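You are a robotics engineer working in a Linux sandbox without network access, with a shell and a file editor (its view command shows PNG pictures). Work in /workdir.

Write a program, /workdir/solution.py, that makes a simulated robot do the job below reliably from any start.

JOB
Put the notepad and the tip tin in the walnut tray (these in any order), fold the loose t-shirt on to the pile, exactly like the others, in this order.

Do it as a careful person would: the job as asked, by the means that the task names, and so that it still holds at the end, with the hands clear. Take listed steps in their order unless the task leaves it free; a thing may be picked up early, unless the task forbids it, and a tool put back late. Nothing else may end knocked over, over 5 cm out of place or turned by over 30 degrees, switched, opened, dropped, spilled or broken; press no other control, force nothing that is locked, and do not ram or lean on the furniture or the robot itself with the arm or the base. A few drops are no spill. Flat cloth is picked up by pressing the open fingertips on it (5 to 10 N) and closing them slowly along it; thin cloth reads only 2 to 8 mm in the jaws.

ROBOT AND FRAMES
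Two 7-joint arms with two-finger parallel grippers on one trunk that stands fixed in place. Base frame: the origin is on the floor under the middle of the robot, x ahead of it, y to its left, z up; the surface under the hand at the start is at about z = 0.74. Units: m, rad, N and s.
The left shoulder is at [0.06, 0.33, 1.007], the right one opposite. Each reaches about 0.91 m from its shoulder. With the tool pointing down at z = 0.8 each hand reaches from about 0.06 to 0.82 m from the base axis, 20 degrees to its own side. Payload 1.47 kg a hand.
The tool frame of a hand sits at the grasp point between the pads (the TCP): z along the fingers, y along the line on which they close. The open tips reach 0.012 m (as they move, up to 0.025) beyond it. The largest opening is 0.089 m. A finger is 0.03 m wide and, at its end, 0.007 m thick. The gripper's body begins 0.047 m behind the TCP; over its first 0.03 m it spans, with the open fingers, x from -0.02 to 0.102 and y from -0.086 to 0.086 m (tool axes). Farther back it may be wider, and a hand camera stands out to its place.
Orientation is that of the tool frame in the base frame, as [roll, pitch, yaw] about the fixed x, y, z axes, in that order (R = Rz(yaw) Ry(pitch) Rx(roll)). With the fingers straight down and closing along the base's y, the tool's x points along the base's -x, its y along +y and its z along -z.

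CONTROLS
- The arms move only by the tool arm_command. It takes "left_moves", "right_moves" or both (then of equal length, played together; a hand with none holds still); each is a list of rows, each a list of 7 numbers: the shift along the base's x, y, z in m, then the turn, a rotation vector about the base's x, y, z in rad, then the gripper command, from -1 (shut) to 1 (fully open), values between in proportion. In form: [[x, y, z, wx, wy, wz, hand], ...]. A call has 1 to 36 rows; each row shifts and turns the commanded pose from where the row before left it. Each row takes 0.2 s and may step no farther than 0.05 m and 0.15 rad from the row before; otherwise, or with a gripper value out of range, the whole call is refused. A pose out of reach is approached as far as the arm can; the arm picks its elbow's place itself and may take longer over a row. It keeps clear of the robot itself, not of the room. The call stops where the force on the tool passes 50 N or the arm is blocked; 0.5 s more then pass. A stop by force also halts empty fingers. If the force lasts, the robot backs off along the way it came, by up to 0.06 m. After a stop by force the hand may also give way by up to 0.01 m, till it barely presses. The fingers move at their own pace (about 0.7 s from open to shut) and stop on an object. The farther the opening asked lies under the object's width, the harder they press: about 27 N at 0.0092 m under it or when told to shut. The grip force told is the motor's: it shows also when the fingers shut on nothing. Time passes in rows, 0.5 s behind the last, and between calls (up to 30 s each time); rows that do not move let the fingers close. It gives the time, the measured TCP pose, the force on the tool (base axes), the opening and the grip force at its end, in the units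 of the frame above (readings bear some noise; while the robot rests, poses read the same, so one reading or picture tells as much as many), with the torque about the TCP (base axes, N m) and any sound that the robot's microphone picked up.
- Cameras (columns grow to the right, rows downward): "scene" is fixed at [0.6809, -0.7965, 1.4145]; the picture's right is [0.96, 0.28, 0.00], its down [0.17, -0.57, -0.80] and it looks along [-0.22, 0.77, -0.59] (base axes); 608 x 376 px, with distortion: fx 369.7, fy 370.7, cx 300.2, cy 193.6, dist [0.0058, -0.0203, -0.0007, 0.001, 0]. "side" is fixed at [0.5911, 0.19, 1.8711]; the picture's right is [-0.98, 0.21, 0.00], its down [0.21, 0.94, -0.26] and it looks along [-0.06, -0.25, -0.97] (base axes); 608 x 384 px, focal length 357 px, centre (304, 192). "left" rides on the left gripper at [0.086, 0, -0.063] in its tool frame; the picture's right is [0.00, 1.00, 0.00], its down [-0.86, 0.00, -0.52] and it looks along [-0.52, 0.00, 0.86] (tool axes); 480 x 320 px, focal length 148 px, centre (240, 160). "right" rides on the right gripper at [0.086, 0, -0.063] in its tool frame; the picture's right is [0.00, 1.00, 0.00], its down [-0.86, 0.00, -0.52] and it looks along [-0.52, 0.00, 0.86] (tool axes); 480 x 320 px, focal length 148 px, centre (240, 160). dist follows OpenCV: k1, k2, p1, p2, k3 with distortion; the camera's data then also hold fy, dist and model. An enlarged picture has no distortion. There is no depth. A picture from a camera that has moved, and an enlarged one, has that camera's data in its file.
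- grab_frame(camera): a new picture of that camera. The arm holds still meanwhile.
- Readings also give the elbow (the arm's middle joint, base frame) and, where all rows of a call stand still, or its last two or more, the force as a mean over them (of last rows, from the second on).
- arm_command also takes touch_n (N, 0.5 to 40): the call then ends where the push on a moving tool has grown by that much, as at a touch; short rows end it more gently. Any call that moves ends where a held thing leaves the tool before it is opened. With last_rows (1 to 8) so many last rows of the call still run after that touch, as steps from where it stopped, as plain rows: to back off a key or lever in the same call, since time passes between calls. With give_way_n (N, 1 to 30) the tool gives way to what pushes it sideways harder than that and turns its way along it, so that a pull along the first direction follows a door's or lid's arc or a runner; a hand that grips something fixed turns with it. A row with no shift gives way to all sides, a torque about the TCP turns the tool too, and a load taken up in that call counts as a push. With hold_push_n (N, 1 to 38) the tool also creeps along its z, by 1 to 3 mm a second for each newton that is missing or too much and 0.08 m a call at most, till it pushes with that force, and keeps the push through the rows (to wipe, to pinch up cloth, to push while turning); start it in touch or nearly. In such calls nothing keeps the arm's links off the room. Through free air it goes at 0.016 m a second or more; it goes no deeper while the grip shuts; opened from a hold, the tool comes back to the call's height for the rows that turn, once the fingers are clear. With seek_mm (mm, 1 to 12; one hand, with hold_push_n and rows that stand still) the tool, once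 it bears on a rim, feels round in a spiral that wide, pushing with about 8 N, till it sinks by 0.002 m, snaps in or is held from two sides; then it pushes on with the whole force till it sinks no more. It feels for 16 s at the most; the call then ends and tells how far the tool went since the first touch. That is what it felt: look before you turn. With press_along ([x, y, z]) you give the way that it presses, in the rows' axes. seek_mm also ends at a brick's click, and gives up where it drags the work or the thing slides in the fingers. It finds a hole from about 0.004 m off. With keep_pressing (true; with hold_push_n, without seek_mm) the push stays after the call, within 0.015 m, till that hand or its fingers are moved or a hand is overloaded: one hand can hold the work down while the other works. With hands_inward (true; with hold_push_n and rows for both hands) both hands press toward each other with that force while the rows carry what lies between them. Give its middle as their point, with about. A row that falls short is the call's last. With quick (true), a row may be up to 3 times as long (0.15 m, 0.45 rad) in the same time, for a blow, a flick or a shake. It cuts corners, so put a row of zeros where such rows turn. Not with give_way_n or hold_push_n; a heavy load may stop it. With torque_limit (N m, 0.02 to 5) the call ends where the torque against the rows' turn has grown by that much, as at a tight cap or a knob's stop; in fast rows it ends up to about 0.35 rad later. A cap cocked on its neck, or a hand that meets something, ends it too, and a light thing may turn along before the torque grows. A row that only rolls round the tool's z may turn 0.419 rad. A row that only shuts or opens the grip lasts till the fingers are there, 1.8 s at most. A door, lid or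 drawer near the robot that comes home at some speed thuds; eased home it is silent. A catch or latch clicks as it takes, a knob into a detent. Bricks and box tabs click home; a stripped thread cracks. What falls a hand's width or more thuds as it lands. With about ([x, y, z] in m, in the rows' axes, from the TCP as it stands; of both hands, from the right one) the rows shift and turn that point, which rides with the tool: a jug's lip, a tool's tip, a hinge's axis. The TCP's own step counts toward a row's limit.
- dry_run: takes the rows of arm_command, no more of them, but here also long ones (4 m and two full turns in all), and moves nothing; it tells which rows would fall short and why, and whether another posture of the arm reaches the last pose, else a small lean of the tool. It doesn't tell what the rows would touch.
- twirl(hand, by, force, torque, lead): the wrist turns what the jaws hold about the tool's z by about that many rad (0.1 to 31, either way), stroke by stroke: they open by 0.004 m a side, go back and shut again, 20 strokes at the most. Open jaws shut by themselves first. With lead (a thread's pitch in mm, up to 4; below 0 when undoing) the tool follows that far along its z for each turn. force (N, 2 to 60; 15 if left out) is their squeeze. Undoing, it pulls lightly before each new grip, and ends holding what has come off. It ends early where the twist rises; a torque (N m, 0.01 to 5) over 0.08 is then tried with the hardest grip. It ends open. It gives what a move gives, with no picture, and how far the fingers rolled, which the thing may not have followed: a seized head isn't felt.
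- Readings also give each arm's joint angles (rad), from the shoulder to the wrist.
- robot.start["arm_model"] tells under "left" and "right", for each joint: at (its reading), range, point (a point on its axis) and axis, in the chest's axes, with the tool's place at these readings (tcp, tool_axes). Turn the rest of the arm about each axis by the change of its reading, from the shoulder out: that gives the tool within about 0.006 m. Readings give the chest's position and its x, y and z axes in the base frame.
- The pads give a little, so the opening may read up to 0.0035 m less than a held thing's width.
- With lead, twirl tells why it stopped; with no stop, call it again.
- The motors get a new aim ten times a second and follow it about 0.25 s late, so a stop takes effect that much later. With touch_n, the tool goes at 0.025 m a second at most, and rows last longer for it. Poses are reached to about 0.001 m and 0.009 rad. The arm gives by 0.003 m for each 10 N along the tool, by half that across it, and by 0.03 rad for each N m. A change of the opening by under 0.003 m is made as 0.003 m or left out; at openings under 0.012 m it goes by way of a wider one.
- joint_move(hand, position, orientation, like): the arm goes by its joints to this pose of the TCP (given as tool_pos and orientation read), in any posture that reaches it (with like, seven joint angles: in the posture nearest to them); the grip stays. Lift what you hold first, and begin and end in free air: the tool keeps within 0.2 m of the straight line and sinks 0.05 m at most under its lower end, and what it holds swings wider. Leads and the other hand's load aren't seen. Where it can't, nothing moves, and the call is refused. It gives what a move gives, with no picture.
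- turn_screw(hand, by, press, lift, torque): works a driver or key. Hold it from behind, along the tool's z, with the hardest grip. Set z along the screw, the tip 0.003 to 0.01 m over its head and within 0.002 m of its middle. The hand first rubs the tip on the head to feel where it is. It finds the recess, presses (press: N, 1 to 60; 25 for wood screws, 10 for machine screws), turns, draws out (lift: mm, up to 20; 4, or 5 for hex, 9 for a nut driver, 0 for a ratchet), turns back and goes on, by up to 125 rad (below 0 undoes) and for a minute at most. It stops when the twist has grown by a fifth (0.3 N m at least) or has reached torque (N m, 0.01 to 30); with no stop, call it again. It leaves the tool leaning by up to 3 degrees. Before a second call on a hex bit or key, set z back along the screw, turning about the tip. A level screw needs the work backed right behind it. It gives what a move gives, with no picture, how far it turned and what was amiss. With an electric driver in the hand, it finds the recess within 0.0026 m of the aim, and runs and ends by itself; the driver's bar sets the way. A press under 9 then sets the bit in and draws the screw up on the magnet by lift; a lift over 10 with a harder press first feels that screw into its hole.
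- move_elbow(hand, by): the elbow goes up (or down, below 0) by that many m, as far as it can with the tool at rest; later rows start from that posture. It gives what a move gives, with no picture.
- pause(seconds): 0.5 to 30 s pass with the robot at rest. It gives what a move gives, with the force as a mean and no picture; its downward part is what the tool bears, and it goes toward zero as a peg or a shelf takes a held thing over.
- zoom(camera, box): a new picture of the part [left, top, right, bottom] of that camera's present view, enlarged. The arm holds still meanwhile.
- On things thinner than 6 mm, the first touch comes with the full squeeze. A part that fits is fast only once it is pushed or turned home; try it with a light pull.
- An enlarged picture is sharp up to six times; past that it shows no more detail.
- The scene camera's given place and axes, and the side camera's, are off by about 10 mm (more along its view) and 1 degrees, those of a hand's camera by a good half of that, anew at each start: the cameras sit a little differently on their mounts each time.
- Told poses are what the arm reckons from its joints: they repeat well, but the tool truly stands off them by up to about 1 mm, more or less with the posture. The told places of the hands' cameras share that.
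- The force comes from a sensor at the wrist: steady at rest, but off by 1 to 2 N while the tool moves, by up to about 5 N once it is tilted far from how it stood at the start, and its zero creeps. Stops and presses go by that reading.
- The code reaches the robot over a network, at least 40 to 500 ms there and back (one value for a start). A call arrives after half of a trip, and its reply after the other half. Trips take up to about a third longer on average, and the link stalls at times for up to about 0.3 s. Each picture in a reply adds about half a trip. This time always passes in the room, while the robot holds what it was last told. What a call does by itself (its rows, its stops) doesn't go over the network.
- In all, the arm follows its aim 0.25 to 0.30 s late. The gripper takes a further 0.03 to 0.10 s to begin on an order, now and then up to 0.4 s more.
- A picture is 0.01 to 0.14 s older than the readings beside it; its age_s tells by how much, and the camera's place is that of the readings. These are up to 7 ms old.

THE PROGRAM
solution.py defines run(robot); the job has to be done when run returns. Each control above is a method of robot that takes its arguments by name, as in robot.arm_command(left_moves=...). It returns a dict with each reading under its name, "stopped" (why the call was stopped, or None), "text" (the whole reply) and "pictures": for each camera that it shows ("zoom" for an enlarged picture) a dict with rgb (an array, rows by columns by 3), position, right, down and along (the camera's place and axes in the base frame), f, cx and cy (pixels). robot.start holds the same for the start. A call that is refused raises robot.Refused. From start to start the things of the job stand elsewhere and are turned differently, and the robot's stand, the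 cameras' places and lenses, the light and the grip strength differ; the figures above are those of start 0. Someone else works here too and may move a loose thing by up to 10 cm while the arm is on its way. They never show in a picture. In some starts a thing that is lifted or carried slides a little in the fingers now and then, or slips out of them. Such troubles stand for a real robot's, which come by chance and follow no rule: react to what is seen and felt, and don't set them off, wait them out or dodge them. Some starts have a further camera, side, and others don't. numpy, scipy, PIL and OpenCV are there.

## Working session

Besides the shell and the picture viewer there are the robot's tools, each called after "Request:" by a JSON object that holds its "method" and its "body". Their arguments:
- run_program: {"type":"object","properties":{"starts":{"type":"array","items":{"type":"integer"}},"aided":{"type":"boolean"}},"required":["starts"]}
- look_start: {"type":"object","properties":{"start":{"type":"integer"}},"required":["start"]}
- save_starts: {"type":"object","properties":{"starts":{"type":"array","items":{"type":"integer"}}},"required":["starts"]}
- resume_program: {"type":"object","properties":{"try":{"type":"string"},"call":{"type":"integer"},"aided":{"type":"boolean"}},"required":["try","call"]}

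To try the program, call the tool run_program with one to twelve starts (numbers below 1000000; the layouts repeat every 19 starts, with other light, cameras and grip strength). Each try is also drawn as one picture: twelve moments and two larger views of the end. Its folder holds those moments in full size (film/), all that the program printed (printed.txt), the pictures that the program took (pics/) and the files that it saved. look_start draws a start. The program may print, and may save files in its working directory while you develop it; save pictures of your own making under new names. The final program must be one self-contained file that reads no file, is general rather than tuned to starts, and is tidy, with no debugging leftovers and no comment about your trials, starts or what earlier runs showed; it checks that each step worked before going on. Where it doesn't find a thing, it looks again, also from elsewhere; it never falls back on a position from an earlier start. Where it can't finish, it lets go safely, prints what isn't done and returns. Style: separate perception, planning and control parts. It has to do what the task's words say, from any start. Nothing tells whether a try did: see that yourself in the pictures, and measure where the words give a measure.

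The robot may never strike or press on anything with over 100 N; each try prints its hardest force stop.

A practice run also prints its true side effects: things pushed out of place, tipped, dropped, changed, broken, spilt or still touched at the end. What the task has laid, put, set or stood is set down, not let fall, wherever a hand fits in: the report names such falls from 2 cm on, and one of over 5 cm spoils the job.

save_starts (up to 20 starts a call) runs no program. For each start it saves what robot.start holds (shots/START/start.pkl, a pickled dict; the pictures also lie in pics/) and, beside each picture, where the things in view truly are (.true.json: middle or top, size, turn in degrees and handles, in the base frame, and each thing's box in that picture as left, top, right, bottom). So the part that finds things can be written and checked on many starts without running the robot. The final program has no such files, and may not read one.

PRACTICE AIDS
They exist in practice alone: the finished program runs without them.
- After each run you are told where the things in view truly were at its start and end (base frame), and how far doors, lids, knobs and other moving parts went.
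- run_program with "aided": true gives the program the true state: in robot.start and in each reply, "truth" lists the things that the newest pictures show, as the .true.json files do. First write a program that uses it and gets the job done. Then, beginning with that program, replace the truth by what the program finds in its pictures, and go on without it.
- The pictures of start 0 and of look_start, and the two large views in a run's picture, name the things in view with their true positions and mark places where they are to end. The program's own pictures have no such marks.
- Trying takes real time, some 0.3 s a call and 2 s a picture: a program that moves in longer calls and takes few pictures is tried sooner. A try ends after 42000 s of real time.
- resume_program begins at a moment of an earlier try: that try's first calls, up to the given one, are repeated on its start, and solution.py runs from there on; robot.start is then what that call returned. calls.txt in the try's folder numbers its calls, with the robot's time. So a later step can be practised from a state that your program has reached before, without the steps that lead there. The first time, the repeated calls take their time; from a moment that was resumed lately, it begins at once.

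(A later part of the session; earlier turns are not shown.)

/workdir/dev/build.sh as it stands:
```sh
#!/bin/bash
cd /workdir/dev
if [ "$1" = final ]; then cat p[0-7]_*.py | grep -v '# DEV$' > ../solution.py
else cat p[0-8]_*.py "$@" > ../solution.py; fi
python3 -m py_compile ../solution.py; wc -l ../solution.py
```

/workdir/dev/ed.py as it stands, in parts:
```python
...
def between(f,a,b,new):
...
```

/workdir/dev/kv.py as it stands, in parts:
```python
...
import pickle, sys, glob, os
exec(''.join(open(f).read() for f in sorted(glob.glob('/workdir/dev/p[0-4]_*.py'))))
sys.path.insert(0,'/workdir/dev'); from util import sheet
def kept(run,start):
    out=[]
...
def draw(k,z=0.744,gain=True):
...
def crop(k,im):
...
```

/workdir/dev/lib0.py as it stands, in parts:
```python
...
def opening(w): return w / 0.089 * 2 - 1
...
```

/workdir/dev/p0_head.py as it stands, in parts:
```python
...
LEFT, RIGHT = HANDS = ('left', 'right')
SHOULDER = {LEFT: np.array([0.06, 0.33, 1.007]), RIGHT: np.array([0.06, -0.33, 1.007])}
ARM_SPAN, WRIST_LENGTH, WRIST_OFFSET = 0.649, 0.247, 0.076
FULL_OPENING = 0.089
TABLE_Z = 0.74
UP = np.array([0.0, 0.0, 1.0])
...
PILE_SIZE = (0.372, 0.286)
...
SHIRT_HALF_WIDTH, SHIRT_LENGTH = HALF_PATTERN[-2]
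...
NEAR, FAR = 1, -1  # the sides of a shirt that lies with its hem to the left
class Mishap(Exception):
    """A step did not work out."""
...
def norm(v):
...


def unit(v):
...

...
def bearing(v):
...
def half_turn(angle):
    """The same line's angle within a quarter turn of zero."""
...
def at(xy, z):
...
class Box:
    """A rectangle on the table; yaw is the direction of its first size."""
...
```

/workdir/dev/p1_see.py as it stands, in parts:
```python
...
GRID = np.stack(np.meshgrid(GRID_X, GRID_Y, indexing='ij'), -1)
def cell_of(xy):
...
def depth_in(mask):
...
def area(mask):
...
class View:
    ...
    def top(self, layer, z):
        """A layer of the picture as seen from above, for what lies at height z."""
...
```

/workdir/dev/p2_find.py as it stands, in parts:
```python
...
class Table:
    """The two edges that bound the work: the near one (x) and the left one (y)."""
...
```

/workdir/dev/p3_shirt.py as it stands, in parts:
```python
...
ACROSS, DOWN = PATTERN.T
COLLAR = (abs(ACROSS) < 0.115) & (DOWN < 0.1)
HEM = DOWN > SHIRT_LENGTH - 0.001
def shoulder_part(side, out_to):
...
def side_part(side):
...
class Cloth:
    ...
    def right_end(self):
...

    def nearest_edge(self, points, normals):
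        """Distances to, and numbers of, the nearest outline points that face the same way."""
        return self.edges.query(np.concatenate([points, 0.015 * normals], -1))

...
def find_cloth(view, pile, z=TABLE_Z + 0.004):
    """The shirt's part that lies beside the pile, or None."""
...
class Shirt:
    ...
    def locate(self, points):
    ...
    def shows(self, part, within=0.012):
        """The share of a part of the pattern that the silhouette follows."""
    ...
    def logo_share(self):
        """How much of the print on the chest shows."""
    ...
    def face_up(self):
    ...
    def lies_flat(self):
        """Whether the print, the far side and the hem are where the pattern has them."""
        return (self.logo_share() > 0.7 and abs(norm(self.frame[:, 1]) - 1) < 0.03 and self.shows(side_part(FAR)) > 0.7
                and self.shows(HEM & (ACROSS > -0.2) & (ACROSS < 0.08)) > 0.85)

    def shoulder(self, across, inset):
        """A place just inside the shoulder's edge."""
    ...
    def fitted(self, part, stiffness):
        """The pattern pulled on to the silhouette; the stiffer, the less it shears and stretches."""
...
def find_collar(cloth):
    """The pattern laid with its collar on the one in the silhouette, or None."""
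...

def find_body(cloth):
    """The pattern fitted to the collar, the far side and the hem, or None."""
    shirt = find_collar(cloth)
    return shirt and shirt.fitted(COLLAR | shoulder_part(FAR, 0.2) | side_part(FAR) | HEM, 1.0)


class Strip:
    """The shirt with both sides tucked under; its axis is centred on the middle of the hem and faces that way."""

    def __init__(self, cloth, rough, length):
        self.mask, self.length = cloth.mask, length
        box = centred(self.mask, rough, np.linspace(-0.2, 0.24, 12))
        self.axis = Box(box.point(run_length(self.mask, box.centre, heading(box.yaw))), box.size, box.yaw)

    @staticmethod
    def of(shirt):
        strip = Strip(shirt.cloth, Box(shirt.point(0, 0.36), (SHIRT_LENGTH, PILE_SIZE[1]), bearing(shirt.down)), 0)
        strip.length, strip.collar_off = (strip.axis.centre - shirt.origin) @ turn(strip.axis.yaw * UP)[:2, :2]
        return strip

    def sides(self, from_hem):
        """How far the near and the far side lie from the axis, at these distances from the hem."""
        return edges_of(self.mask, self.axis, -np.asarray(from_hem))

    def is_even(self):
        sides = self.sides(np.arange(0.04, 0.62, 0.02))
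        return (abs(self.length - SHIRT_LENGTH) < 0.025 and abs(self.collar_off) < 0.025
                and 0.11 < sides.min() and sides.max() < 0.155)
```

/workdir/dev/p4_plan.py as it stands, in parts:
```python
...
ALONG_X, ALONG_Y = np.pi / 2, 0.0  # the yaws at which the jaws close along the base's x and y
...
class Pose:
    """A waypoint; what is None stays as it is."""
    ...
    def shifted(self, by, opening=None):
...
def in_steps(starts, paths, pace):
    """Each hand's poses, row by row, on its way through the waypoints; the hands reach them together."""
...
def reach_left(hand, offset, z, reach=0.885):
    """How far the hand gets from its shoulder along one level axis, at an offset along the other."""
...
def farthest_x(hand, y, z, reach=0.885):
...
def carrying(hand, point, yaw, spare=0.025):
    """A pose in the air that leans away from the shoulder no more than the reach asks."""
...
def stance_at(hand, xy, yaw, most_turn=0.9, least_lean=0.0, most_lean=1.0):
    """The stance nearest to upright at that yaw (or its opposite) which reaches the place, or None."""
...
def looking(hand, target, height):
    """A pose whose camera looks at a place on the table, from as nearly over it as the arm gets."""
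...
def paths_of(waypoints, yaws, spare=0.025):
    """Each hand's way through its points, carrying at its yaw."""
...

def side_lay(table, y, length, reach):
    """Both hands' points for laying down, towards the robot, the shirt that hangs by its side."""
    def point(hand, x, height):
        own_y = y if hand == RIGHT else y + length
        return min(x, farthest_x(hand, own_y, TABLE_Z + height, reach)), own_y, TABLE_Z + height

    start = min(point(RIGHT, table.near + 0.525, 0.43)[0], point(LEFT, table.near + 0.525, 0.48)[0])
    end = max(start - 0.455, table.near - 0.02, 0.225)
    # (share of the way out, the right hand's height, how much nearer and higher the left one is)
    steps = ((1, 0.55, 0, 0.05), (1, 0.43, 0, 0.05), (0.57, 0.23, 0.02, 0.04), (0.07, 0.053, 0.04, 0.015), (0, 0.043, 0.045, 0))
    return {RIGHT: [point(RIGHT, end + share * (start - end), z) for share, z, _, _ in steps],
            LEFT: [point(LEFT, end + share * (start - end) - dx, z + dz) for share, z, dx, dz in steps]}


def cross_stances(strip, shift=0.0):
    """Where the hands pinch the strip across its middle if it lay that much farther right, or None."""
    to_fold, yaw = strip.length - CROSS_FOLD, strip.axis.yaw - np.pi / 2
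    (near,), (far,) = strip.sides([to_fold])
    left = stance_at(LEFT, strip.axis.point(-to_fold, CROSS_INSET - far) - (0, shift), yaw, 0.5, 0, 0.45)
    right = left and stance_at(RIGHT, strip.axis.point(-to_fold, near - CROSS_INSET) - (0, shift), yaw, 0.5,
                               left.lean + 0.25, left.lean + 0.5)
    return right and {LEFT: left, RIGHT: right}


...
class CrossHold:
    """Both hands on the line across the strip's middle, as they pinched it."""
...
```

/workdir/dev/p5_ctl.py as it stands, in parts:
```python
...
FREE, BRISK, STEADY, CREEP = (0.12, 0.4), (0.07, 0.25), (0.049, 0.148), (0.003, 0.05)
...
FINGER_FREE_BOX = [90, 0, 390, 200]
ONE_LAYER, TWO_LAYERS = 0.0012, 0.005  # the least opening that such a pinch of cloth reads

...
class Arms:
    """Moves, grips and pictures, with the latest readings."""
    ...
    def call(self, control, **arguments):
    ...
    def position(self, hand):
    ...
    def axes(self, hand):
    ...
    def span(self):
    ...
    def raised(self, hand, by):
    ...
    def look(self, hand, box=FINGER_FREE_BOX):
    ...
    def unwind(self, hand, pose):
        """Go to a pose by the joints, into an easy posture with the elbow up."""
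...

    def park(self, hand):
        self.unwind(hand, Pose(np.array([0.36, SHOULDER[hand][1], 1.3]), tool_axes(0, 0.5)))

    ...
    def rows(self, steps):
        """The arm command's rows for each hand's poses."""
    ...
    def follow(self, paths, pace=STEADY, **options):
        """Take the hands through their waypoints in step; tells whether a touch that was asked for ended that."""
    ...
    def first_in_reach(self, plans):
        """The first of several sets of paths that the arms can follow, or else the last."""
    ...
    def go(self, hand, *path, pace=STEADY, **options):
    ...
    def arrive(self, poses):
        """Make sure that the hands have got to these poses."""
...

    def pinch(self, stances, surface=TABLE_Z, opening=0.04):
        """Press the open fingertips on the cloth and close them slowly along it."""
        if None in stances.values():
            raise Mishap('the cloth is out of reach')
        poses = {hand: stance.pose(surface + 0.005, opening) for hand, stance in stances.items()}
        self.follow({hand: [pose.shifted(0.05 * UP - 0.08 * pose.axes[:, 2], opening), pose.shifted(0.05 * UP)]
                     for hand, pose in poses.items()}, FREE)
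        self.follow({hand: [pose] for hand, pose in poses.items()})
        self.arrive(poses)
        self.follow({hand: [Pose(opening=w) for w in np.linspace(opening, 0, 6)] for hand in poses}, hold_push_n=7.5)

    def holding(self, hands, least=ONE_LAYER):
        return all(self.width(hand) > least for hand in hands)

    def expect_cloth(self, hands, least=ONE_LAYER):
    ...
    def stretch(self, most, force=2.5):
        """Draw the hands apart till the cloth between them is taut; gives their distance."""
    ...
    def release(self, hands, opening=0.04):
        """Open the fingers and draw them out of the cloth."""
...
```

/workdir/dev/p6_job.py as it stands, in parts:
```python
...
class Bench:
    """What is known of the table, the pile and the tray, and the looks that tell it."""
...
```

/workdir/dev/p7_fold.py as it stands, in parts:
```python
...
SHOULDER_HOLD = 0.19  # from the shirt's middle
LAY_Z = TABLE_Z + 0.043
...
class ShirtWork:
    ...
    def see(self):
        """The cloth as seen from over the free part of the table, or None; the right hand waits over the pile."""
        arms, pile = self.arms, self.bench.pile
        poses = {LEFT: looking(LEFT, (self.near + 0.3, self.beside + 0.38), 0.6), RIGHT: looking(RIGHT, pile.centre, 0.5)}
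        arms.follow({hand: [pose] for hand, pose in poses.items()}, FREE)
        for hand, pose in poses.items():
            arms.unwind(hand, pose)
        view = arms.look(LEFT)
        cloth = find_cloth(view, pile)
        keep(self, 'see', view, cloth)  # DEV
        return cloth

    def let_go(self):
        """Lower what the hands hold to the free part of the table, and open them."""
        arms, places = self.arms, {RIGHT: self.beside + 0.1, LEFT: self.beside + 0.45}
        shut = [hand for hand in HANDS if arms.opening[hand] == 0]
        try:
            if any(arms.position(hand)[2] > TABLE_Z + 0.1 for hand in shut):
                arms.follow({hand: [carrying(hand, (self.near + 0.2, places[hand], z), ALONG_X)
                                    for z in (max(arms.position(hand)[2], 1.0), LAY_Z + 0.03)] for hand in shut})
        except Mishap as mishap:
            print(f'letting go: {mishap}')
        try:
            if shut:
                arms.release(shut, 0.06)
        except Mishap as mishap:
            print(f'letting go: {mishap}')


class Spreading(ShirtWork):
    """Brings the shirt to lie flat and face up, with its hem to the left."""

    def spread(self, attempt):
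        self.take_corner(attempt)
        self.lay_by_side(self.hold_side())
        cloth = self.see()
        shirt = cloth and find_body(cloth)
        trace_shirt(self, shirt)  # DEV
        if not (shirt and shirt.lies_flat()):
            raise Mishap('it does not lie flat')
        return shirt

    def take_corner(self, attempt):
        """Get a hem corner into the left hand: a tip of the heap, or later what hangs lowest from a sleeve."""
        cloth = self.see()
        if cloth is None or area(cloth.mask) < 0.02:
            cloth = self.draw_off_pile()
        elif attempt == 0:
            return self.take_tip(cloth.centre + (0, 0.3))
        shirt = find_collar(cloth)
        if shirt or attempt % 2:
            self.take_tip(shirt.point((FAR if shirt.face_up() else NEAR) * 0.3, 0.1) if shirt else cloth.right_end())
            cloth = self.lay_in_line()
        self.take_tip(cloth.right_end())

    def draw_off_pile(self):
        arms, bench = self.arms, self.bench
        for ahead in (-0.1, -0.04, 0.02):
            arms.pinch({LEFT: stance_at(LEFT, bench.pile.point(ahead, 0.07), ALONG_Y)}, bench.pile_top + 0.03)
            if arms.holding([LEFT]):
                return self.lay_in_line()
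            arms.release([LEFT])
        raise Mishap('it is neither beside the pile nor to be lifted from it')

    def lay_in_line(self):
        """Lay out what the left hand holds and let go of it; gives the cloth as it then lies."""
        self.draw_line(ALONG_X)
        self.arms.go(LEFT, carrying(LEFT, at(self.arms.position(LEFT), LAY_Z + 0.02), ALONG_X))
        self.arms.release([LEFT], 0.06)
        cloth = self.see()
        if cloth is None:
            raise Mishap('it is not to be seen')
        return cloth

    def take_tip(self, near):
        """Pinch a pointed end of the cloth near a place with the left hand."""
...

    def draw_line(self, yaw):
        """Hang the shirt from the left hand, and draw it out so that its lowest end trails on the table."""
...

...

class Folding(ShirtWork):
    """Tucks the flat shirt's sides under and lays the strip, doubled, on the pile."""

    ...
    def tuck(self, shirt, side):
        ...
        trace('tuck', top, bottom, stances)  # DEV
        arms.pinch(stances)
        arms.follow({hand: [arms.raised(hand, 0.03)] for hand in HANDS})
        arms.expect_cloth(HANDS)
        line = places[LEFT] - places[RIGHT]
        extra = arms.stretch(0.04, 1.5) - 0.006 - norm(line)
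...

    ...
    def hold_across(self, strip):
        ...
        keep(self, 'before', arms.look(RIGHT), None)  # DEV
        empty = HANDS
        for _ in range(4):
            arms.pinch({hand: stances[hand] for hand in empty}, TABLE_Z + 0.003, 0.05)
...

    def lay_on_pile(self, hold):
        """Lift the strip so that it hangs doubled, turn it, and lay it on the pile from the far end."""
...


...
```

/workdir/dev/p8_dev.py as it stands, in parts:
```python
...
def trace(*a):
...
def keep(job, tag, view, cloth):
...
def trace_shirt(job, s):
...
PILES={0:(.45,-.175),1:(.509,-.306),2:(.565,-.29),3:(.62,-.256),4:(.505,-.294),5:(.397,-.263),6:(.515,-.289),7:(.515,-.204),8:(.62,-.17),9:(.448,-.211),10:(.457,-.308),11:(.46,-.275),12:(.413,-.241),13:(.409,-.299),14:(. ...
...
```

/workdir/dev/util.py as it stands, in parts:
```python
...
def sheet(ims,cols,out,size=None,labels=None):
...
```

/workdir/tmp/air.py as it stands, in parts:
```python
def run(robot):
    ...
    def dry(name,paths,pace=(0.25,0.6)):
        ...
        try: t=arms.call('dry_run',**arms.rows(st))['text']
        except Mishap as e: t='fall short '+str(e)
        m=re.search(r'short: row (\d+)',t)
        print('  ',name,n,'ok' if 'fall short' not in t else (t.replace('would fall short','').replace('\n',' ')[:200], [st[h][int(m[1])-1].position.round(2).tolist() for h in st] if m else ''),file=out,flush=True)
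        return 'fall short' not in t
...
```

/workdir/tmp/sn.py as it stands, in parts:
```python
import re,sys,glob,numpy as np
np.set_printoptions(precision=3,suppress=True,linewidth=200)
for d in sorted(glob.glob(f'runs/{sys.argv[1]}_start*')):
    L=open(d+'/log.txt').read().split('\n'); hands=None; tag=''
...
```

```bash
cd /workdir; cp -r dev tmp/dev017; cat > tmp/ed5.py <<'E'
import sys; sys.path.insert(0,'/workdir/dev'); from ed import *
# ---- perception
sub(3,"""and self.shows(HEM & (ACROSS > -0.2) & (ACROSS < 0.08)) > 0.85)
""","""and self.shows(HEM & (ACROSS > -0.2) & (ACROSS < 0.08), 0.018) > 0.8)

    def offers_shoulder(self):
        \"\"\"Whether the hem is to the left and the near shoulder lies open.\"\"\"
        return self.down[1] > 0.5 and self.shows(shoulder_part(NEAR, 0.2)) > 0.7

    def from_corner(self, point):
        \"\"\"How far a place is from where the near hem corner belongs.\"\"\"
        return norm(point - self.point(NEAR * SHIRT_HALF_WIDTH, SHIRT_LENGTH))

    def corner(self):
        \"\"\"The cloth's end towards the near hem corner, and the way into the cloth from there.\"\"\"
        out = unit(NEAR * self.across + self.down)
        return self.cloth.outline[np.argmax(self.cloth.outline @ out)], -out
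""")
between(3,"def find_body(cloth):","class Strip",'''def find_body(cloth, side=FAR):
    """The pattern fitted to the collar, one side and the hem, or None."""
    shirt = find_collar(cloth)
    return shirt and shirt.fitted(COLLAR | shoulder_part(side, 0.2) | side_part(side) | HEM, 1.0)


''')
sub(3,"""    def nearest_edge(self""","""    def farthest_from(self, origin, usable):
        \"\"\"The place that lies farthest from a point among the usable ones well inside the cloth, or None.\"\"\"
        inner = GRID[(depth_in(self.mask) > 0.016) & usable]
        return inner[np.argmax(np.linalg.norm(inner - origin, axis=1))] if len(inner) else None

    def nearest_edge(self""")
# ---- planning
between(4,"def side_lay(","def cross_stances",'''def side_lay(table, y, length, reach, towards):
    """Both hands' points for laying down the shirt that hangs by its side, towards the robot or away from it."""
    def point(hand, x, height):
        own_y = y if hand == RIGHT else y + length
        return min(x, farthest_x(hand, own_y, TABLE_Z + height, reach)), own_y, TABLE_Z + height

    if towards:
        start = min(point(RIGHT, table.near + 0.525, 0.43)[0], point(LEFT, table.near + 0.525, 0.48)[0])
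        end = max(start - 0.455, table.near - 0.02, 0.225)
    else:
        start = max(table.near + 0.03, 0.225)
        end = point(RIGHT, start + 0.455, 0.043)[0]
    # (share of the way, the right hand's height, how much farther on and higher the left one is)
    steps = ((0, 0.55, 0, 0.05), (0, 0.43, 0, 0.05), (0.43, 0.23, 0.02, 0.04), (0.93, 0.053, 0.04, 0.015), (1, 0.043, 0.045, 0))
    return {RIGHT: [point(RIGHT, start + share * (end - start), z) for share, z, _, _ in steps],
            LEFT: [point(LEFT, start + share * (end - start) + np.sign(end - start) * on, z + dz) for share, z, on, dz in steps]}


''')
# ---- control
sub(5,"ONE_LAYER, TWO_LAYERS = 0.0012, 0.005  #","ONE_LAYER, TWO_LAYERS = 0.0012, 0.0054  #")
sub(5,"""    def park(self, hand):""","""    def retire(self, poses):
        \"\"\"Bring the empty hands to these poses in an easy posture, by whichever way is open.\"\"\"
        with suppress(Mishap):
            self.follow({hand: [self.raised(hand, 0.05).shifted(0, FULL_OPENING)] for hand in poses}, BRISK)
        waiting = dict(poses)
        for hand in 2 * list(poses):
            with suppress(Mishap):
                if hand in waiting:
                    self.unwind(hand, waiting[hand])
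                    del waiting[hand]
        for hand, pose in waiting.items():
            self.go(hand, pose, pace=FREE)
            self.unwind(hand, pose)

    def park(self, hand):""")
sub(0,"import re\n","import re\nfrom contextlib import suppress\n")
between(5,"    def pinch(self","    def holding",'''    def pinch(self, stances, surface=TABLE_Z, opening=0.04, again=False):
        """Press the open fingertips on the cloth and close them slowly along it."""
        if None in stances.values():
            raise Mishap('the cloth is out of reach')
        poses = {hand: stance.pose(surface + 0.005, opening) for hand, stance in stances.items()}
        if again:
            self.follow({hand: [Pose(opening=opening)] * 3 + [pose.shifted(0.03 * UP)] for hand, pose in poses.items()})
        else:
            self.follow({hand: [pose.shifted(0.05 * UP - 0.08 * pose.axes[:, 2], opening), pose.shifted(0.05 * UP)]
                         for hand, pose in poses.items()}, FREE)
        self.follow({hand: [pose] for hand, pose in poses.items()})
        self.arrive(poses)
        self.follow({hand: [Pose(opening=w) for w in np.linspace(opening, 0, 6)] for hand in poses}, hold_push_n=7.5)

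    def take(self, stances, surface=TABLE_Z, opening=0.04, least=ONE_LAYER):
        """Pinch the cloth and lift it a little; a hand that got too little of it pinches again."""
        for attempt in range(4):
            self.pinch(stances, surface, opening, again=attempt > 0)
            self.follow({hand: [self.raised(hand, 0.02)] for hand in stances})
            stances = {hand: stance for hand, stance in stances.items() if not self.holding([hand], least)}
            if not stances:
                return
        raise Mishap('the cloth could not be pinched')

''')
# ---- the job
between(7,"        arms.follow({hand: [pose] for hand, pose in poses.items()}, FREE)","        view = arms.look(LEFT)","        arms.retire(poses)\n")
between(7,"    def let_go(self):","class Spreading",'''    def let_go(self):
        """Leave the shirt to one hand, lower it to the free part of the table, and open that hand too."""
        arms = self.arms
        shut = sorted((hand for hand in HANDS if arms.opening[hand] == 0), key=lambda hand: not arms.holding([hand]))
        for hand in shut[1:]:
            with suppress(Mishap):
                arms.release([hand], 0.06)
            with suppress(Mishap):
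                arms.park(hand)
        for hand in shut[:1]:
            place, z = (self.near + 0.22, self.beside + (0.4 if hand == LEFT else 0.12)), arms.position(hand)[2]
            with suppress(Mishap):
                if z > TABLE_Z + 0.1:
                    arms.go(hand, *[carrying(hand, at(place, height), ALONG_X) for height in (max(z, 1.0), LAY_Z + 0.03)])
            with suppress(Mishap):
                arms.release([hand], 0.06)


''')
between(7,"    def spread(self, attempt):","    def draw_off_pile",'''    def spread(self, attempt):
        cloth = self.see()
        shirt = cloth and find_body(cloth, NEAR)
        if attempt % 3 and self.offers_side(shirt):
            yaws, towards = self.hold_side(shirt), shirt.face_up()
        else:
            self.take_corner(cloth, attempt)
            yaws, towards = self.open_out()
        for lays_left in range(3, -1, -1):
            self.lay_by_side(yaws, towards)
            cloth = self.see()
            shirt = cloth and find_body(cloth)
            trace_shirt(self, shirt)  # DEV
            if towards and shirt and shirt.lies_flat():
                return shirt
            shirt = cloth and find_body(cloth, NEAR)
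            if not (lays_left and self.offers_side(shirt)):
                raise Mishap('it does not lie flat')
            # Laying it away from the robot turns it over, and brings its smooth side near.
            yaws = self.hold_side(shirt)
            towards = shirt.face_up() and (not towards or shirt.from_corner(shirt.corner()[0]) < 0.025)

    @staticmethod
    def offers_side(shirt):
        return shirt is not None and shirt.offers_shoulder() and shirt.from_corner(shirt.corner()[0]) < 0.12

    def take_corner(self, cloth, attempt):
        """Get a hem corner into the left hand: a tip of the heap, or later what hangs lowest from the shirt's top."""
        if cloth is None or area(cloth.mask) < 0.02:
            cloth = self.draw_off_pile()
        elif attempt == 0:
            return self.take_tip(cloth.centre + (0, 0.3))
        shirt = find_collar(cloth)
        if shirt:
            side = FAR if shirt.face_up() else NEAR
            across = side * (SHOULDER_HOLD if shirt.shows(shoulder_part(side, 0.2)) > 0.7 else 0.11)
            self.arms.take({LEFT: stance_at(LEFT, shirt.shoulder(across, 0.02), bearing(shirt.down), most_turn=1.5)})
            cloth = self.lay_in_line()
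        elif attempt % 2:
            self.take_tip(cloth.right_end())
            cloth = self.lay_in_line()
        self.take_tip(cloth.right_end())

''')
sub(7,"        self.draw_line(ALONG_X)\n","        self.draw_line()\n")
between(7,"    def draw_line(self, yaw):","class Folding",'''    def draw_line(self):
        """Hang the shirt from the left hand, and draw it out so that its lowest end trails on the table."""
        arms, x, y = self.arms, self.near + 0.2, min(self.beside + 0.06, 0.11)
        lift = [carrying(LEFT, point, ALONG_X) for point in ((x, y + 0.2, 1.3), (x, y + 0.08, 1.62), (x, y, 1.57))]
        arms.follow({LEFT: [arms.raised(LEFT, 0.09)] + lift, RIGHT: [looking(RIGHT, self.bench.pile.centre, 0.5)]}, BRISK)
        arms.go(LEFT, *[carrying(LEFT, point, ALONG_X) for point in ((x, y + 0.3, 1.37), (x, y + 0.66, 1.13))])
        arms.expect_cloth([LEFT])

    def open_out(self):
        """With a hem corner in the left hand, get that side's shoulder into the right.

        Gives the yaws to carry at, and whether the shirt's face was up.
        """
        arms, pile = self.arms, self.bench.pile
        self.draw_line()
        arms.go(RIGHT, looking(RIGHT, (self.near + 0.24, min(self.beside + 0.12, 0.18)), 0.45), pace=FREE)
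        view = arms.look(RIGHT)
        cloth = find_cloth(view, pile, TABLE_Z + 0.01)
        keep(self, 'line', view, cloth)  # DEV
        usable = GRID[..., 0] > self.near + 0.03
        for _ in range(3):
            end = cloth and cloth.farthest_from(arms.position(LEFT)[:2], usable)
            if end is None:
                break
            arms.take({RIGHT: stance_at(RIGHT, end, ALONG_X)}, opening=0.055)
            end = self.lay_diagonal()
            arms.go(RIGHT, looking(RIGHT, end + (-0.22, 0.27), 0.5), pace=FREE)
            view = arms.look(RIGHT)
            cloth = find_cloth(view, pile)
            shirt = cloth and find_collar(cloth)
            keep(self, 'diag', view, cloth)  # DEV
            if shirt: trace('left at', shirt.locate(arms.position(LEFT)[:2]), 'shoulder', shirt.shows(shoulder_part(NEAR, 0.2)), 'logo', shirt.logo_share())  # DEV
            if shirt and shirt.from_corner(arms.position(LEFT)[:2]) > 0.4:
                raise Mishap('the left hand is not at a hem corner')
            if shirt and shirt.offers_shoulder() and shirt.from_corner(arms.position(LEFT)[:2]) < 0.13:
                stance = stance_at(RIGHT, shirt.shoulder(NEAR * SHOULDER_HOLD, 0.02), bearing(shirt.down))
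                trace('shoulder', stance)  # DEV
                arms.take({RIGHT: stance})
                # Where the hem's half covers the print, the corner is pinched from the shirt's other face.
                twist = -1.2 if 0.1 < shirt.logo_share() < 0.7 else 0.6
                return {RIGHT: ALONG_X + stance.yaw - bearing(shirt.down), LEFT: ALONG_X + twist}, shirt.face_up()
            usable = (GRID[..., 0] > self.near + 0.03) & (GRID[..., 0] < end[0] - 0.05)
        raise Mishap('it does not open out')

    def lay_diagonal(self):
        """Stretch the shirt between both hands and lay it away from the robot; gives where the right hand let go."""
        arms, yaws = self.arms, dict.fromkeys(HANDS, ALONG_X)
        shoulder_reach = SHOULDER[RIGHT][1] + reach_left(RIGHT, self.near, TABLE_Z + 0.04, 0.83)
        y = min(self.beside + 0.03, shoulder_reach - 0.35, self.bench.table.left - 0.92)
        z, end = (LAY_Z + 0.015, self.near + 0.47) if y > self.beside else (LAY_Z + 0.045, self.near + 0.46)
        end = min(end, farthest_x(RIGHT, y, z), farthest_x(LEFT, y + 0.78, z))
        x, gap = max(end - 0.45, 0.2), min(arms.span() + 0.03, 0.68)
        lift = paths_of({RIGHT: [(x + 0.06, y + 0.03, 1.25)], LEFT: [(x + 0.06, y + 0.03 + gap, 1.25)]}, yaws, 0.07)
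        arms.follow({RIGHT: [arms.raised(RIGHT, 0.04)] + lift[RIGHT], LEFT: [Pose()] + lift[LEFT]}, BRISK)
        length = arms.stretch(0.85 - gap) - 0.015
        trace('diagonal', length, y, end)  # DEV
        arms.follow(arms.first_in_reach(
            paths_of({RIGHT: [(x, y, 1.2), (far, y, z)], LEFT: [(x, y + length, 1.2), (far, y + length, z)]}, yaws)
            for far in end - np.arange(0, 0.07, 0.015)))
        place = arms.position(RIGHT)[:2]
        arms.release([RIGHT], 0.06)
        return place

    def hold_side(self, shirt):
        """Pinch the near side at its hem corner and its shoulder; gives the yaws to carry at."""
        corner, inward = shirt.corner()
        places = {LEFT: corner + 0.03 * inward, RIGHT: shirt.shoulder(NEAR * SHOULDER_HOLD, 0.02)}
        stances = {hand: stance_at(hand, (max(x, self.near + 0.025), y), bearing(shirt.down)) for hand, (x, y) in places.items()}
        trace('hold side', stances, 'corner off', shirt.from_corner(corner))  # DEV
        self.arms.take(stances)
        return {hand: ALONG_X + half_turn(stance.yaw - bearing(shirt.down)) for hand, stance in stances.items()}

    def lay_by_side(self, yaws, towards):
        """Hang the shirt by one side and draw it down on to the table, towards the robot or away from it."""
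        arms, x, y = self.arms, self.near + (0.25 if towards else 0.12), self.beside + 0.1
        gap = min(arms.span() - 0.04, 0.54)
        lift = paths_of({RIGHT: [(x, y, 1.3)], LEFT: [(x, y + gap, 1.35)]}, yaws, 0.05)
        arms.follow({hand: [arms.raised(hand, 0.04)] + lift[hand] for hand in HANDS}, BRISK)
        length = arms.stretch(0.66 - gap) - 0.012
        trace('side', length, 'towards', towards)  # DEV
        arms.follow(arms.first_in_reach(paths_of(side_lay(self.bench.table, y, length, reach, towards), yaws)
                                        for reach in np.arange(0.895, 0.82, -0.012)))
        arms.expect_cloth(HANDS)
        arms.release(HANDS)


''')
sub(7,"""        arms.pinch(stances)
        arms.follow({hand: [arms.raised(hand, 0.03)] for hand in HANDS})
        arms.expect_cloth(HANDS)
""","        arms.take(stances)\n")
sub(7,"""        arms.pinch(stances)
        arms.follow(paths_of({hand: [at(place""","""        arms.take(stances)
        arms.follow(paths_of({hand: [at(place""")
between(7,"        empty = HANDS\n","    def lay_on_pile","""        arms.take(stances, TABLE_Z + 0.003, 0.05, TWO_LAYERS)
        return CrossHold(stances, norm(stances[LEFT].xy - stances[RIGHT].xy))

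""")
E
python3 tmp/ed5.py && cat > tmp/air2.py <<'E'
def run(robot):
    arms=Arms(robot); out=open('air.txt','w')
    for h in (RIGHT,LEFT): arms.park(h)
    def dry(name,paths,pace=(0.12,0.4)):
        st=in_steps({h:arms.pose(h) for h in paths},paths,pace); n=len(next(iter(st.values())))
        try: t=arms.call('dry_run',**arms.rows(st))['text']
        except Mishap as e: t='fall short '+str(e)
        print('  ',name,n,'ok' if 'fall short' not in t else t.replace('would fall short','').replace('\n',' ')[:130],file=out,flush=True)
        return 'fall short' not in t
    arms.unwind(LEFT,carrying(LEFT,(0.62,0.868,1.0),ALONG_X)); arms.unwind(RIGHT,looking(RIGHT,(0.4,0.36),0.5))
    for xy in ((0.232,0.463),(0.28,0.463),(0.33,0.435),(0.28,0.40),(0.23,0.40),(0.23,0.33),(0.21,0.27)):
        print(xy,file=out)
        for yaw in (0.6,0.9,1.2,1.5,1.8):
            st=stance_at(RIGHT,np.array(xy),yaw,0.0)
            if st is None: print('   none',yaw,file=out); continue
            p=st.pose(TABLE_Z+0.005,0.04); w=p.position-WRIST_LENGTH*p.axes[:,2]
            dry(f'yaw {yaw} lean {st.lean:.2f} wrist {w.round(2)} d {norm(w[:2]-SHOULDER[LEFT][:2]):.3f}',{RIGHT:[p.shifted(0.05*UP-0.08*p.axes[:,2]),p.shifted(0.05*UP),p]})
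    for lay,near in ((7,.28),(10,.23),(2,.33),(3,.374),(17,.18),(14,.28),(13,.18)):
        b=Bench.__new__(Bench); b.arms=arms; b.pile_top=0.78; b.pile=Box(np.array(PILES[lay]),PILE_SIZE,0); b.table=Table(near,PILES[lay][1]+1.1)
        f=Folding(arms,b); f.see(); print(lay,arms.readings['t'],file=out); y=f.beside+0.1
        for tw,lyaw in ((False,0.6),(False,0),(True,-1.2)):
            yaws={RIGHT:ALONG_X,LEFT:ALONG_X+lyaw}
            for reach in np.arange(0.895,0.82,-0.012):
                pts=side_lay(b.table,y,0.585,reach,tw); x=near+(0.25 if tw else 0.12); pts[RIGHT].insert(0,(x,y,1.3)); pts[LEFT].insert(0,(x,y+0.585,1.35))
                if dry(f'side {tw} {lyaw} {reach:.3f} end {pts[RIGHT][-1][0]-near:.3f}',paths_of(pts,yaws)): break
E
dev/build.sh ../tmp/air2.py; python3 - <<'E'
exec(open('/workdir/dev/kv.py').read().split("if __name__")[0])
ims=[];labs=[]
for run,s,n in (('017',0,3),('017',5,3),('017',14,3),('017',1,5),('017',8,5),('017',1,3),('017',8,3),('017',0,2),('017',5,2),('017',1,2),('017',2,2),('017',7,2)):
    k=kept(run,s)[n-1]; c=find_cloth(k['view'],k['pile']); im=draw(k); near=k['table'].near
    log=open(f'/workdir/runs/{run}_start{s}/log.txt').read().split(f'KEEP {n} ')[0].strip().split('\n')
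    P=lambda l:[np.array(eval(q)) for q in re.findall(r'\| (\[.*?\]) w',l)]
    L=P(log[-1])[0][:2]; us=GRID[...,0]>near+0.03
    if k['tag']=='diag': us&=GRID[...,0]<P(log[-3])[1][0]-0.05
    e=c.farthest_from(L,us); r,cc=cell_of(e); cv2.circle(im,(int(cc),int(r)),4,(0,255,0),1)
    sh=find_collar(c); print(s,n,sh and (sh.offers_shoulder(),sh.from_corner(L)))
    ims.append(crop(k,im)); labs.append(f'{s}:{n}')
sheet(ims,4,'/workdir/tmp/a.png',size=(450,342),labels=labs)
E
```

```text
1523 ../solution.py
0 3 (True, 0.1448822080191583)
5 3 None
14 3 None
1 5 (True, 0.11367629124400548)
8 5 None
1 3 None
8 3 (True, 0.07294892389902786)
0 2 None
5 2 None
1 2 None
2 2 None
7 2 None
```

View /workdir/tmp/a.png

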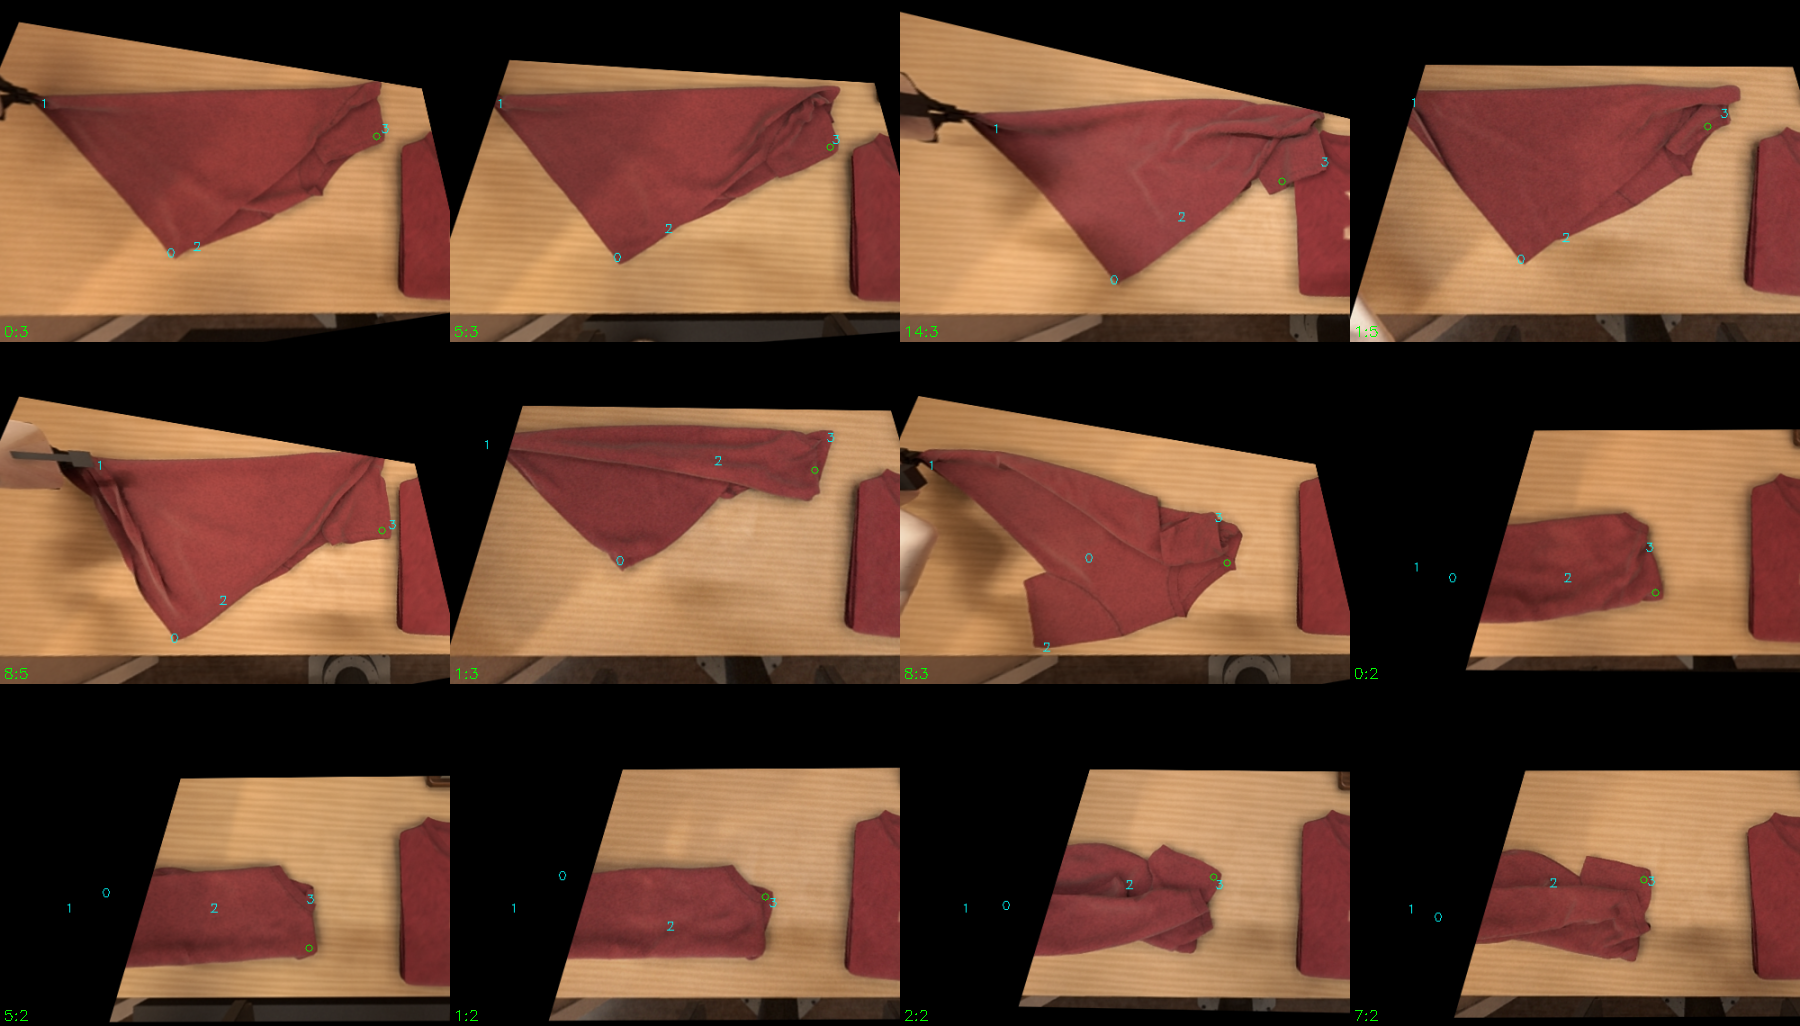

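Request:
{"method": "run_program", "body": {"starts": [0]}}

```text
start 0: the program ran to its end; ended at 62 s after 108 calls; force stops 0; side effects: none; picture: runs/018_start0/film.png
truly, at the start (base frame, m): notepad middle [0.392, -0.128, 0.787], turned -78.0 degrees; walnut tray top [0.76, -0.24, 0.744], turned -90.0 degrees; tip tin middle [0.499, -0.213, 0.797], turned -92.0 degrees; staff t-shirt middle [0.502, 0.355, 0.784], its own corners (two of the hem, then the upper outer ends) [[0.535, 0.293, 0.741], [0.464, 0.491, 0.748], [0.542, 0.425, 0.741], [0.545, 0.385, 0.741]], the middle of its top edge [0.548, 0.444, 0.741], 14% lying open; folded red t-shirt middle [0.45, -0.175, 0.769], turned -91.0 degrees; folded red t-shirt middle [0.456, -0.185, 0.749], turned -94.0 degrees
truly, at the end (base frame, m): notepad middle [0.392, -0.128, 0.787], turned -78.0 degrees; walnut tray top [0.76, -0.24, 0.744], turned -90.0 degrees; tip tin middle [0.499, -0.213, 0.797], turned -92.0 degrees; staff t-shirt middle [0.502, 0.355, 0.784], its own corners (two of the hem, then the upper outer ends) [[0.535, 0.293, 0.741], [0.464, 0.491, 0.748], [0.542, 0.425, 0.741], [0.545, 0.385, 0.741]], the middle of its top edge [0.548, 0.444, 0.741], 14% lying open; folded red t-shirt middle [0.45, -0.175, 0.769], turned -91.0 degrees; folded red t-shirt middle [0.456, -0.185, 0.749], turned -94.0 degrees
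```

```bash
cd /workdir; cat runs/018_start0/air.txt | cut -c1-210
```

```text
(0.232, 0.463)
   yaw 0.6 lean 0.70 wrist [0.1  0.37 0.96] d 0.059 6 right hand : row 2, 3, 4, 5, 6 (row 2: the arm would meet the other arm; short by 0.017 m and 0.035 rad; no clear posture reaches 
   yaw 0.9 lean 0.55 wrist [0.15 0.36 0.98] d 0.097 6 right hand : row 2, 3, 4, 5, 6 (row 2: the arm would meet the other arm; short by 0.009 m and 0.017 rad; no clear posture reaches 
   yaw 1.2 lean 0.45 wrist [0.19 0.36 1.  ] d 0.137 6 right hand : row 3, 4, 5, 6 (row 3: the arm would meet the other arm; short by 0.103 m and 0.314 rad; no clear posture reaches the
   yaw 1.5 lean 0.45 wrist [0.22 0.36 1.  ] d 0.166 6 right hand : row 3, 4, 5, 6 (row 3: the arm would meet the other arm; short by 0.099 m and 0.367 rad; no clear posture reaches the
   yaw 1.8 lean 0.50 wrist [0.26 0.35 0.99] d 0.200 7 right hand : row 3, 4, 5, 6, 7 (row 3: the arm would meet the other arm; short by 0.026 m and 0.122 rad; another posture of the ar
(0.28, 0.463)
   yaw 0.6 lean 0.80 wrist [0.13 0.36 0.94] d 0.081 6 right hand : row 3, 4, 5, 6 (row 3: the arm would meet the other arm; short by 0.101 m and 0.209 rad; no clear posture reaches the
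   yaw 0.9 lean 0.60 wrist [0.19 0.35 0.98] d 0.135 6 right hand : row 3, 4, 5, 6 (row 3: the arm would meet the other arm; short by 0.081 m and 0.192 rad; no clear posture reaches the
   yaw 1.2 lean 0.55 wrist [0.23 0.34 0.98] d 0.174 6 right hand : row 3, 4, 5, 6 (row 3: the arm would meet the other arm; short by 0.075 m and 0.244 rad; another posture of the arm r
   yaw 1.5 lean 0.55 wrist [0.27 0.33 0.98] d 0.211 6 right hand : row 3, 4, 5, 6 (row 3: the arm would meet the other arm; short by 0.06 m and 0.227 rad; another posture of the arm re
   yaw 1.8 lean 0.65 wrist [0.31 0.32 0.97] d 0.254 7 ok
(0.33, 0.435)
   yaw 0.6 lean 0.60 wrist [0.21 0.36 0.98] d 0.157 6 right hand : row 3, 4, 5, 6 (row 3: the arm would meet the other arm; short by 0.016 m and 0.035 rad; another posture of the arm r
   yaw 0.9 lean 0.50 wrist [0.26 0.34 0.99] d 0.197 6 right hand : row 4, 5, 6 (row 4: the arm would meet the other arm; short by 0.061 m and 0.157 rad; another posture of the arm reac
   yaw 1.2 lean 0.45 wrist [0.29 0.33 1.  ] d 0.231 6 ok
   yaw 1.5 lean 0.50 wrist [0.32 0.32 0.99] d 0.262 6 ok
   yaw 1.8 lean 0.55 wrist [0.36 0.31 0.98] d 0.300 7 ok
(0.28, 0.4)
   yaw 0.6 lean 0.30 wrist [0.22 0.36 1.01] d 0.162 6 right hand : row 3, 4, 5, 6 (row 3: the arm would meet the other arm; short by 0.011 m and 0.017 rad; no clear posture reaches the
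   yaw 0.9 lean 0.30 wrist [0.23 0.34 1.01] d 0.175 5 right hand : row 3, 4, 5 (row 3: the arm would meet the other arm; short by 0.121 m and 0.349 rad; no clear posture reaches the la
   yaw 1.2 lean 0.30 wrist [0.25 0.33 1.01] d 0.194 6 right hand : row 3, 4, 5, 6 (row 3: the arm would meet the other arm; short by 0.04 m and 0.14 rad; another posture of the arm rea
   yaw 1.5 lean 0.30 wrist [0.27 0.33 1.01] d 0.215 6 right hand : row 3, 4, 5 (row 3: the arm would meet the other arm; short by 0.026 m and 0.105 rad; another posture of the arm reac
   yaw 1.8 lean 0.30 wrist [0.3  0.33 1.01] d 0.237 7 ok
(0.23, 0.4)
   yaw 0.6 lean 0.30 wrist [0.17 0.36 1.01] d 0.113 6 right hand : row 3, 4, 5, 6 (row 3: the arm would meet the other arm; short by 0.077 m and 0.14 rad; no clear posture reaches the 
   yaw 0.9 lean 0.30 wrist [0.18 0.34 1.01] d 0.125 6 right hand : row 3, 4, 5, 6 (row 3: the arm would meet the other arm; short by 0.082 m and 0.227 rad; no clear posture reaches the
   yaw 1.2 lean 0.30 wrist [0.2  0.33 1.01] d 0.144 6 right hand : row 3, 4, 5, 6 (row 3: the arm would meet the other arm; short by 0.081 m and 0.279 rad; no clear posture reaches the
   yaw 1.5 lean 0.30 wrist [0.22 0.33 1.01] d 0.165 6 right hand : row 3, 4, 5, 6 (row 3: the arm would meet the other arm; short by 0.075 m and 0.332 rad; no clear posture reaches the
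   yaw 1.8 lean 0.30 wrist [0.25 0.33 1.01] d 0.187 7 right hand : row 3, 4, 5, 6, 7 (row 3: the arm would meet the other arm; short by 0.009 m and 0.052 rad; another posture of the ar
(0.23, 0.33)
   yaw 0.6 lean 0.19 wrist [0.19 0.3  1.01] d 0.133 5 right hand : row 2, 3, 4, 5 (row 2: the arm would meet the other arm; short by 0.02 m and 0.052 rad; no clear posture reaches the 
   yaw 0.9 lean 0.19 wrist [0.2  0.29 1.01] d 0.145 5 right hand : row 2, 3, 4, 5 (row 2: the arm would meet the other arm; short by 0.023 m and 0.07 rad; no clear posture reaches the 
   yaw 1.2 lean 0.19 wrist [0.21 0.29 1.01] d 0.159 6 right hand : row 3, 4, 5, 6 (row 3: the arm would meet the other arm; short by 0.043 m and 0.175 rad; no clear posture reaches the
   yaw 1.5 lean 0.19 wrist [0.23 0.28 1.01] d 0.173 6 right hand : row 3, 4, 5, 6 (row 3: the arm would meet the other arm; short by 0.042 m and 0.192 rad; no clear posture reaches the
   yaw 1.8 lean 0.19 wrist [0.24 0.28 1.01] d 0.187 7 right hand : row 4, 5, 6, 7 (row 4: the arm would meet the other arm; short by 0.05 m and 0.279 rad; another posture of the arm re
(0.21, 0.27)
   yaw 0.6 lean 0.10 wrist [0.19 0.26 1.02] d 0.149 5 right hand : row 3, 4, 5 (row 3: the arm would meet the other arm; short by 0.105 m and 0.262 rad; no clear posture reaches the la
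   yaw 0.9 lean 0.10 wrist [0.19 0.25 1.02] d 0.156 5 right hand : row 2, 3, 4, 5 (row 2: the arm would meet the other arm; short by 0.009 m and 0.035 rad; no clear posture reaches the
   yaw 1.2 lean 0.10 wrist [0.2  0.25 1.02] d 0.164 6 right hand : row 3, 4, 5, 6 (row 3: the arm would meet the other arm; short by 0.035 m and 0.14 rad; no clear posture reaches the 
   yaw 1.5 lean 0.10 wrist [0.21 0.24 1.02] d 0.171 6 right hand : row 3, 4, 5, 6 (row 3: the arm would meet the other arm; short by 0.029 m and 0.157 rad; no clear posture reaches the
   yaw 1.8 lean 0.10 wrist [0.22 0.24 1.02] d 0.178 7 right hand : row 4, 5, 6, 7 (row 4: the arm would meet the other arm; short by 0.026 m and 0.157 rad; no clear posture reaches the
7 24.0
   side False 0.6 0.895 end 0.485 15 ok
   side False 0 0.895 end 0.485 13 ok
   side True -1.2 0.895 end 0.070 15 ok
10 29.2
   side False 0.6 0.895 end 0.485 15 ok
   side False 0 0.895 end 0.485 13 ok
   side True -1.2 0.895 end 0.070 15 ok
2 34.2
   side False 0.6 0.895 end 0.485 15 ok
   side False 0 0.895 end 0.485 13 ok
   side True -1.2 0.895 end 0.070 19 left hand : row 9, 11 (row 9: the arm is stretched; short by 0.017 m and 0.105 rad; another posture of the arm reaches the last po
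   side True -1.2 0.883 end 0.070 19 left hand : row 9, 11 (row 9: the arm is stretched; short by 0.016 m and 0.105 rad; another posture of the arm reaches the last po
   side True -1.2 0.871 end 0.070 16 ok
3 40.6
   side False 0.6 0.895 end 0.485 17 left hand : row 17 (row 17: the arm is stretched; short by 0.01 m and 0.227 rad; another posture of the arm reaches the last pose)
   side False 0.6 0.883 end 0.481 17 left hand : row 17 (row 17: the arm is stretched; short by 0.006 m and 0.175 rad; another posture of the arm reaches the last pose
   side False 0.6 0.871 end 0.468 15 ok
   side False 0 0.895 end 0.485 15 left hand : row 15 (row 15: joint 2, 3, 7 at its end (1 is at the shoulder); short by 0.006 m and 0.122 rad; another posture of th
   side False 0 0.883 end 0.481 15 left hand : row 15 (row 15: the arm is stretched; short by 0.006 m and 0.175 rad; another posture of the arm reaches the last pose
   side False 0 0.871 end 0.468 13 ok
   side True -1.2 0.895 end 0.054 20 left hand : row 8, 9, 14, 15, 16, 17 (row 8: the arm is stretched; short by 0.024 m and 0.157 rad; another posture of the arm reac
   side True -1.2 0.883 end 0.041 20 left hand : row 8 (row 8: the arm is stretched; short by 0.016 m and 0.122 rad; another posture of the arm reaches the last pose) 
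   side True -1.2 0.871 end 0.028 16 ok
17 48.5
   side False 0.6 0.895 end 0.499 17 right hand : row 17 (row 17: the arm is stretched; short by 0.008 m and 0.192 rad; another posture of the arm reaches the last pos
   side False 0.6 0.883 end 0.482 17 right hand : row 17 (row 17: the arm is stretched; short by 0.005 m and 0.14 rad; another posture of the arm reaches the last pose
   side False 0.6 0.871 end 0.464 15 ok
   side False 0 0.895 end 0.499 15 right hand : row 15 (row 15: the arm is stretched; short by 0.008 m and 0.192 rad; another posture of the arm reaches the last pos
   side False 0 0.883 end 0.482 15 right hand : row 15 (row 15: the arm is stretched; short by 0.005 m and 0.14 rad; another posture of the arm reaches the last pose
   side False 0 0.871 end 0.464 13 ok
   side True -1.2 0.895 end 0.063 21 left hand : row 9, 11 (row 9: the arm is stretched; short by 0.028 m and 0.157 rad; another posture of the arm reaches the last po
   side True -1.2 0.883 end 0.046 21 left hand : row 9, 11 (row 9: the arm is stretched; short by 0.018 m and 0.105 rad; another posture of the arm reaches the last po
   side True -1.2 0.871 end 0.045 16 ok
14 54.9
   side False 0.6 0.895 end 0.423 17 left hand : row 17 (row 17: the arm is stretched; short by 0.007 m and 0.14 rad; another posture of the arm reaches the last pose)
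   side False 0.6 0.883 end 0.406 17 right hand : row 17 (row 17: the arm is stretched; short by 0.006 m and 0.175 rad; another posture of the arm reaches the last pos
   side False 0.6 0.871 end 0.389 15 ok
   side False 0 0.895 end 0.423 15 left hand : row 15 (row 15: the arm is stretched; short by 0.007 m and 0.14 rad; another posture of the arm reaches the last pose)
   side False 0 0.883 end 0.406 15 right hand : row 15 (row 15: the arm is stretched; short by 0.006 m and 0.175 rad; another posture of the arm reaches the last pos
   side False 0 0.871 end 0.389 13 ok
   side True -1.2 0.895 end -0.014 21 left hand : row 9, 10 (row 9: the arm is stretched; short by 0.024 m and 0.157 rad; another posture of the arm reaches the last po
   side True -1.2 0.883 end -0.020 21 left hand : row 9, 11 (row 9: the arm is stretched; short by 0.017 m and 0.122 rad; another posture of the arm reaches the last po
   side True -1.2 0.871 end -0.020 16 ok
13 61.7
   side False 0.6 0.895 end 0.500 15 ok
   side False 0 0.895 end 0.500 13 ok
   side True -1.2 0.895 end 0.070 15 ok
```

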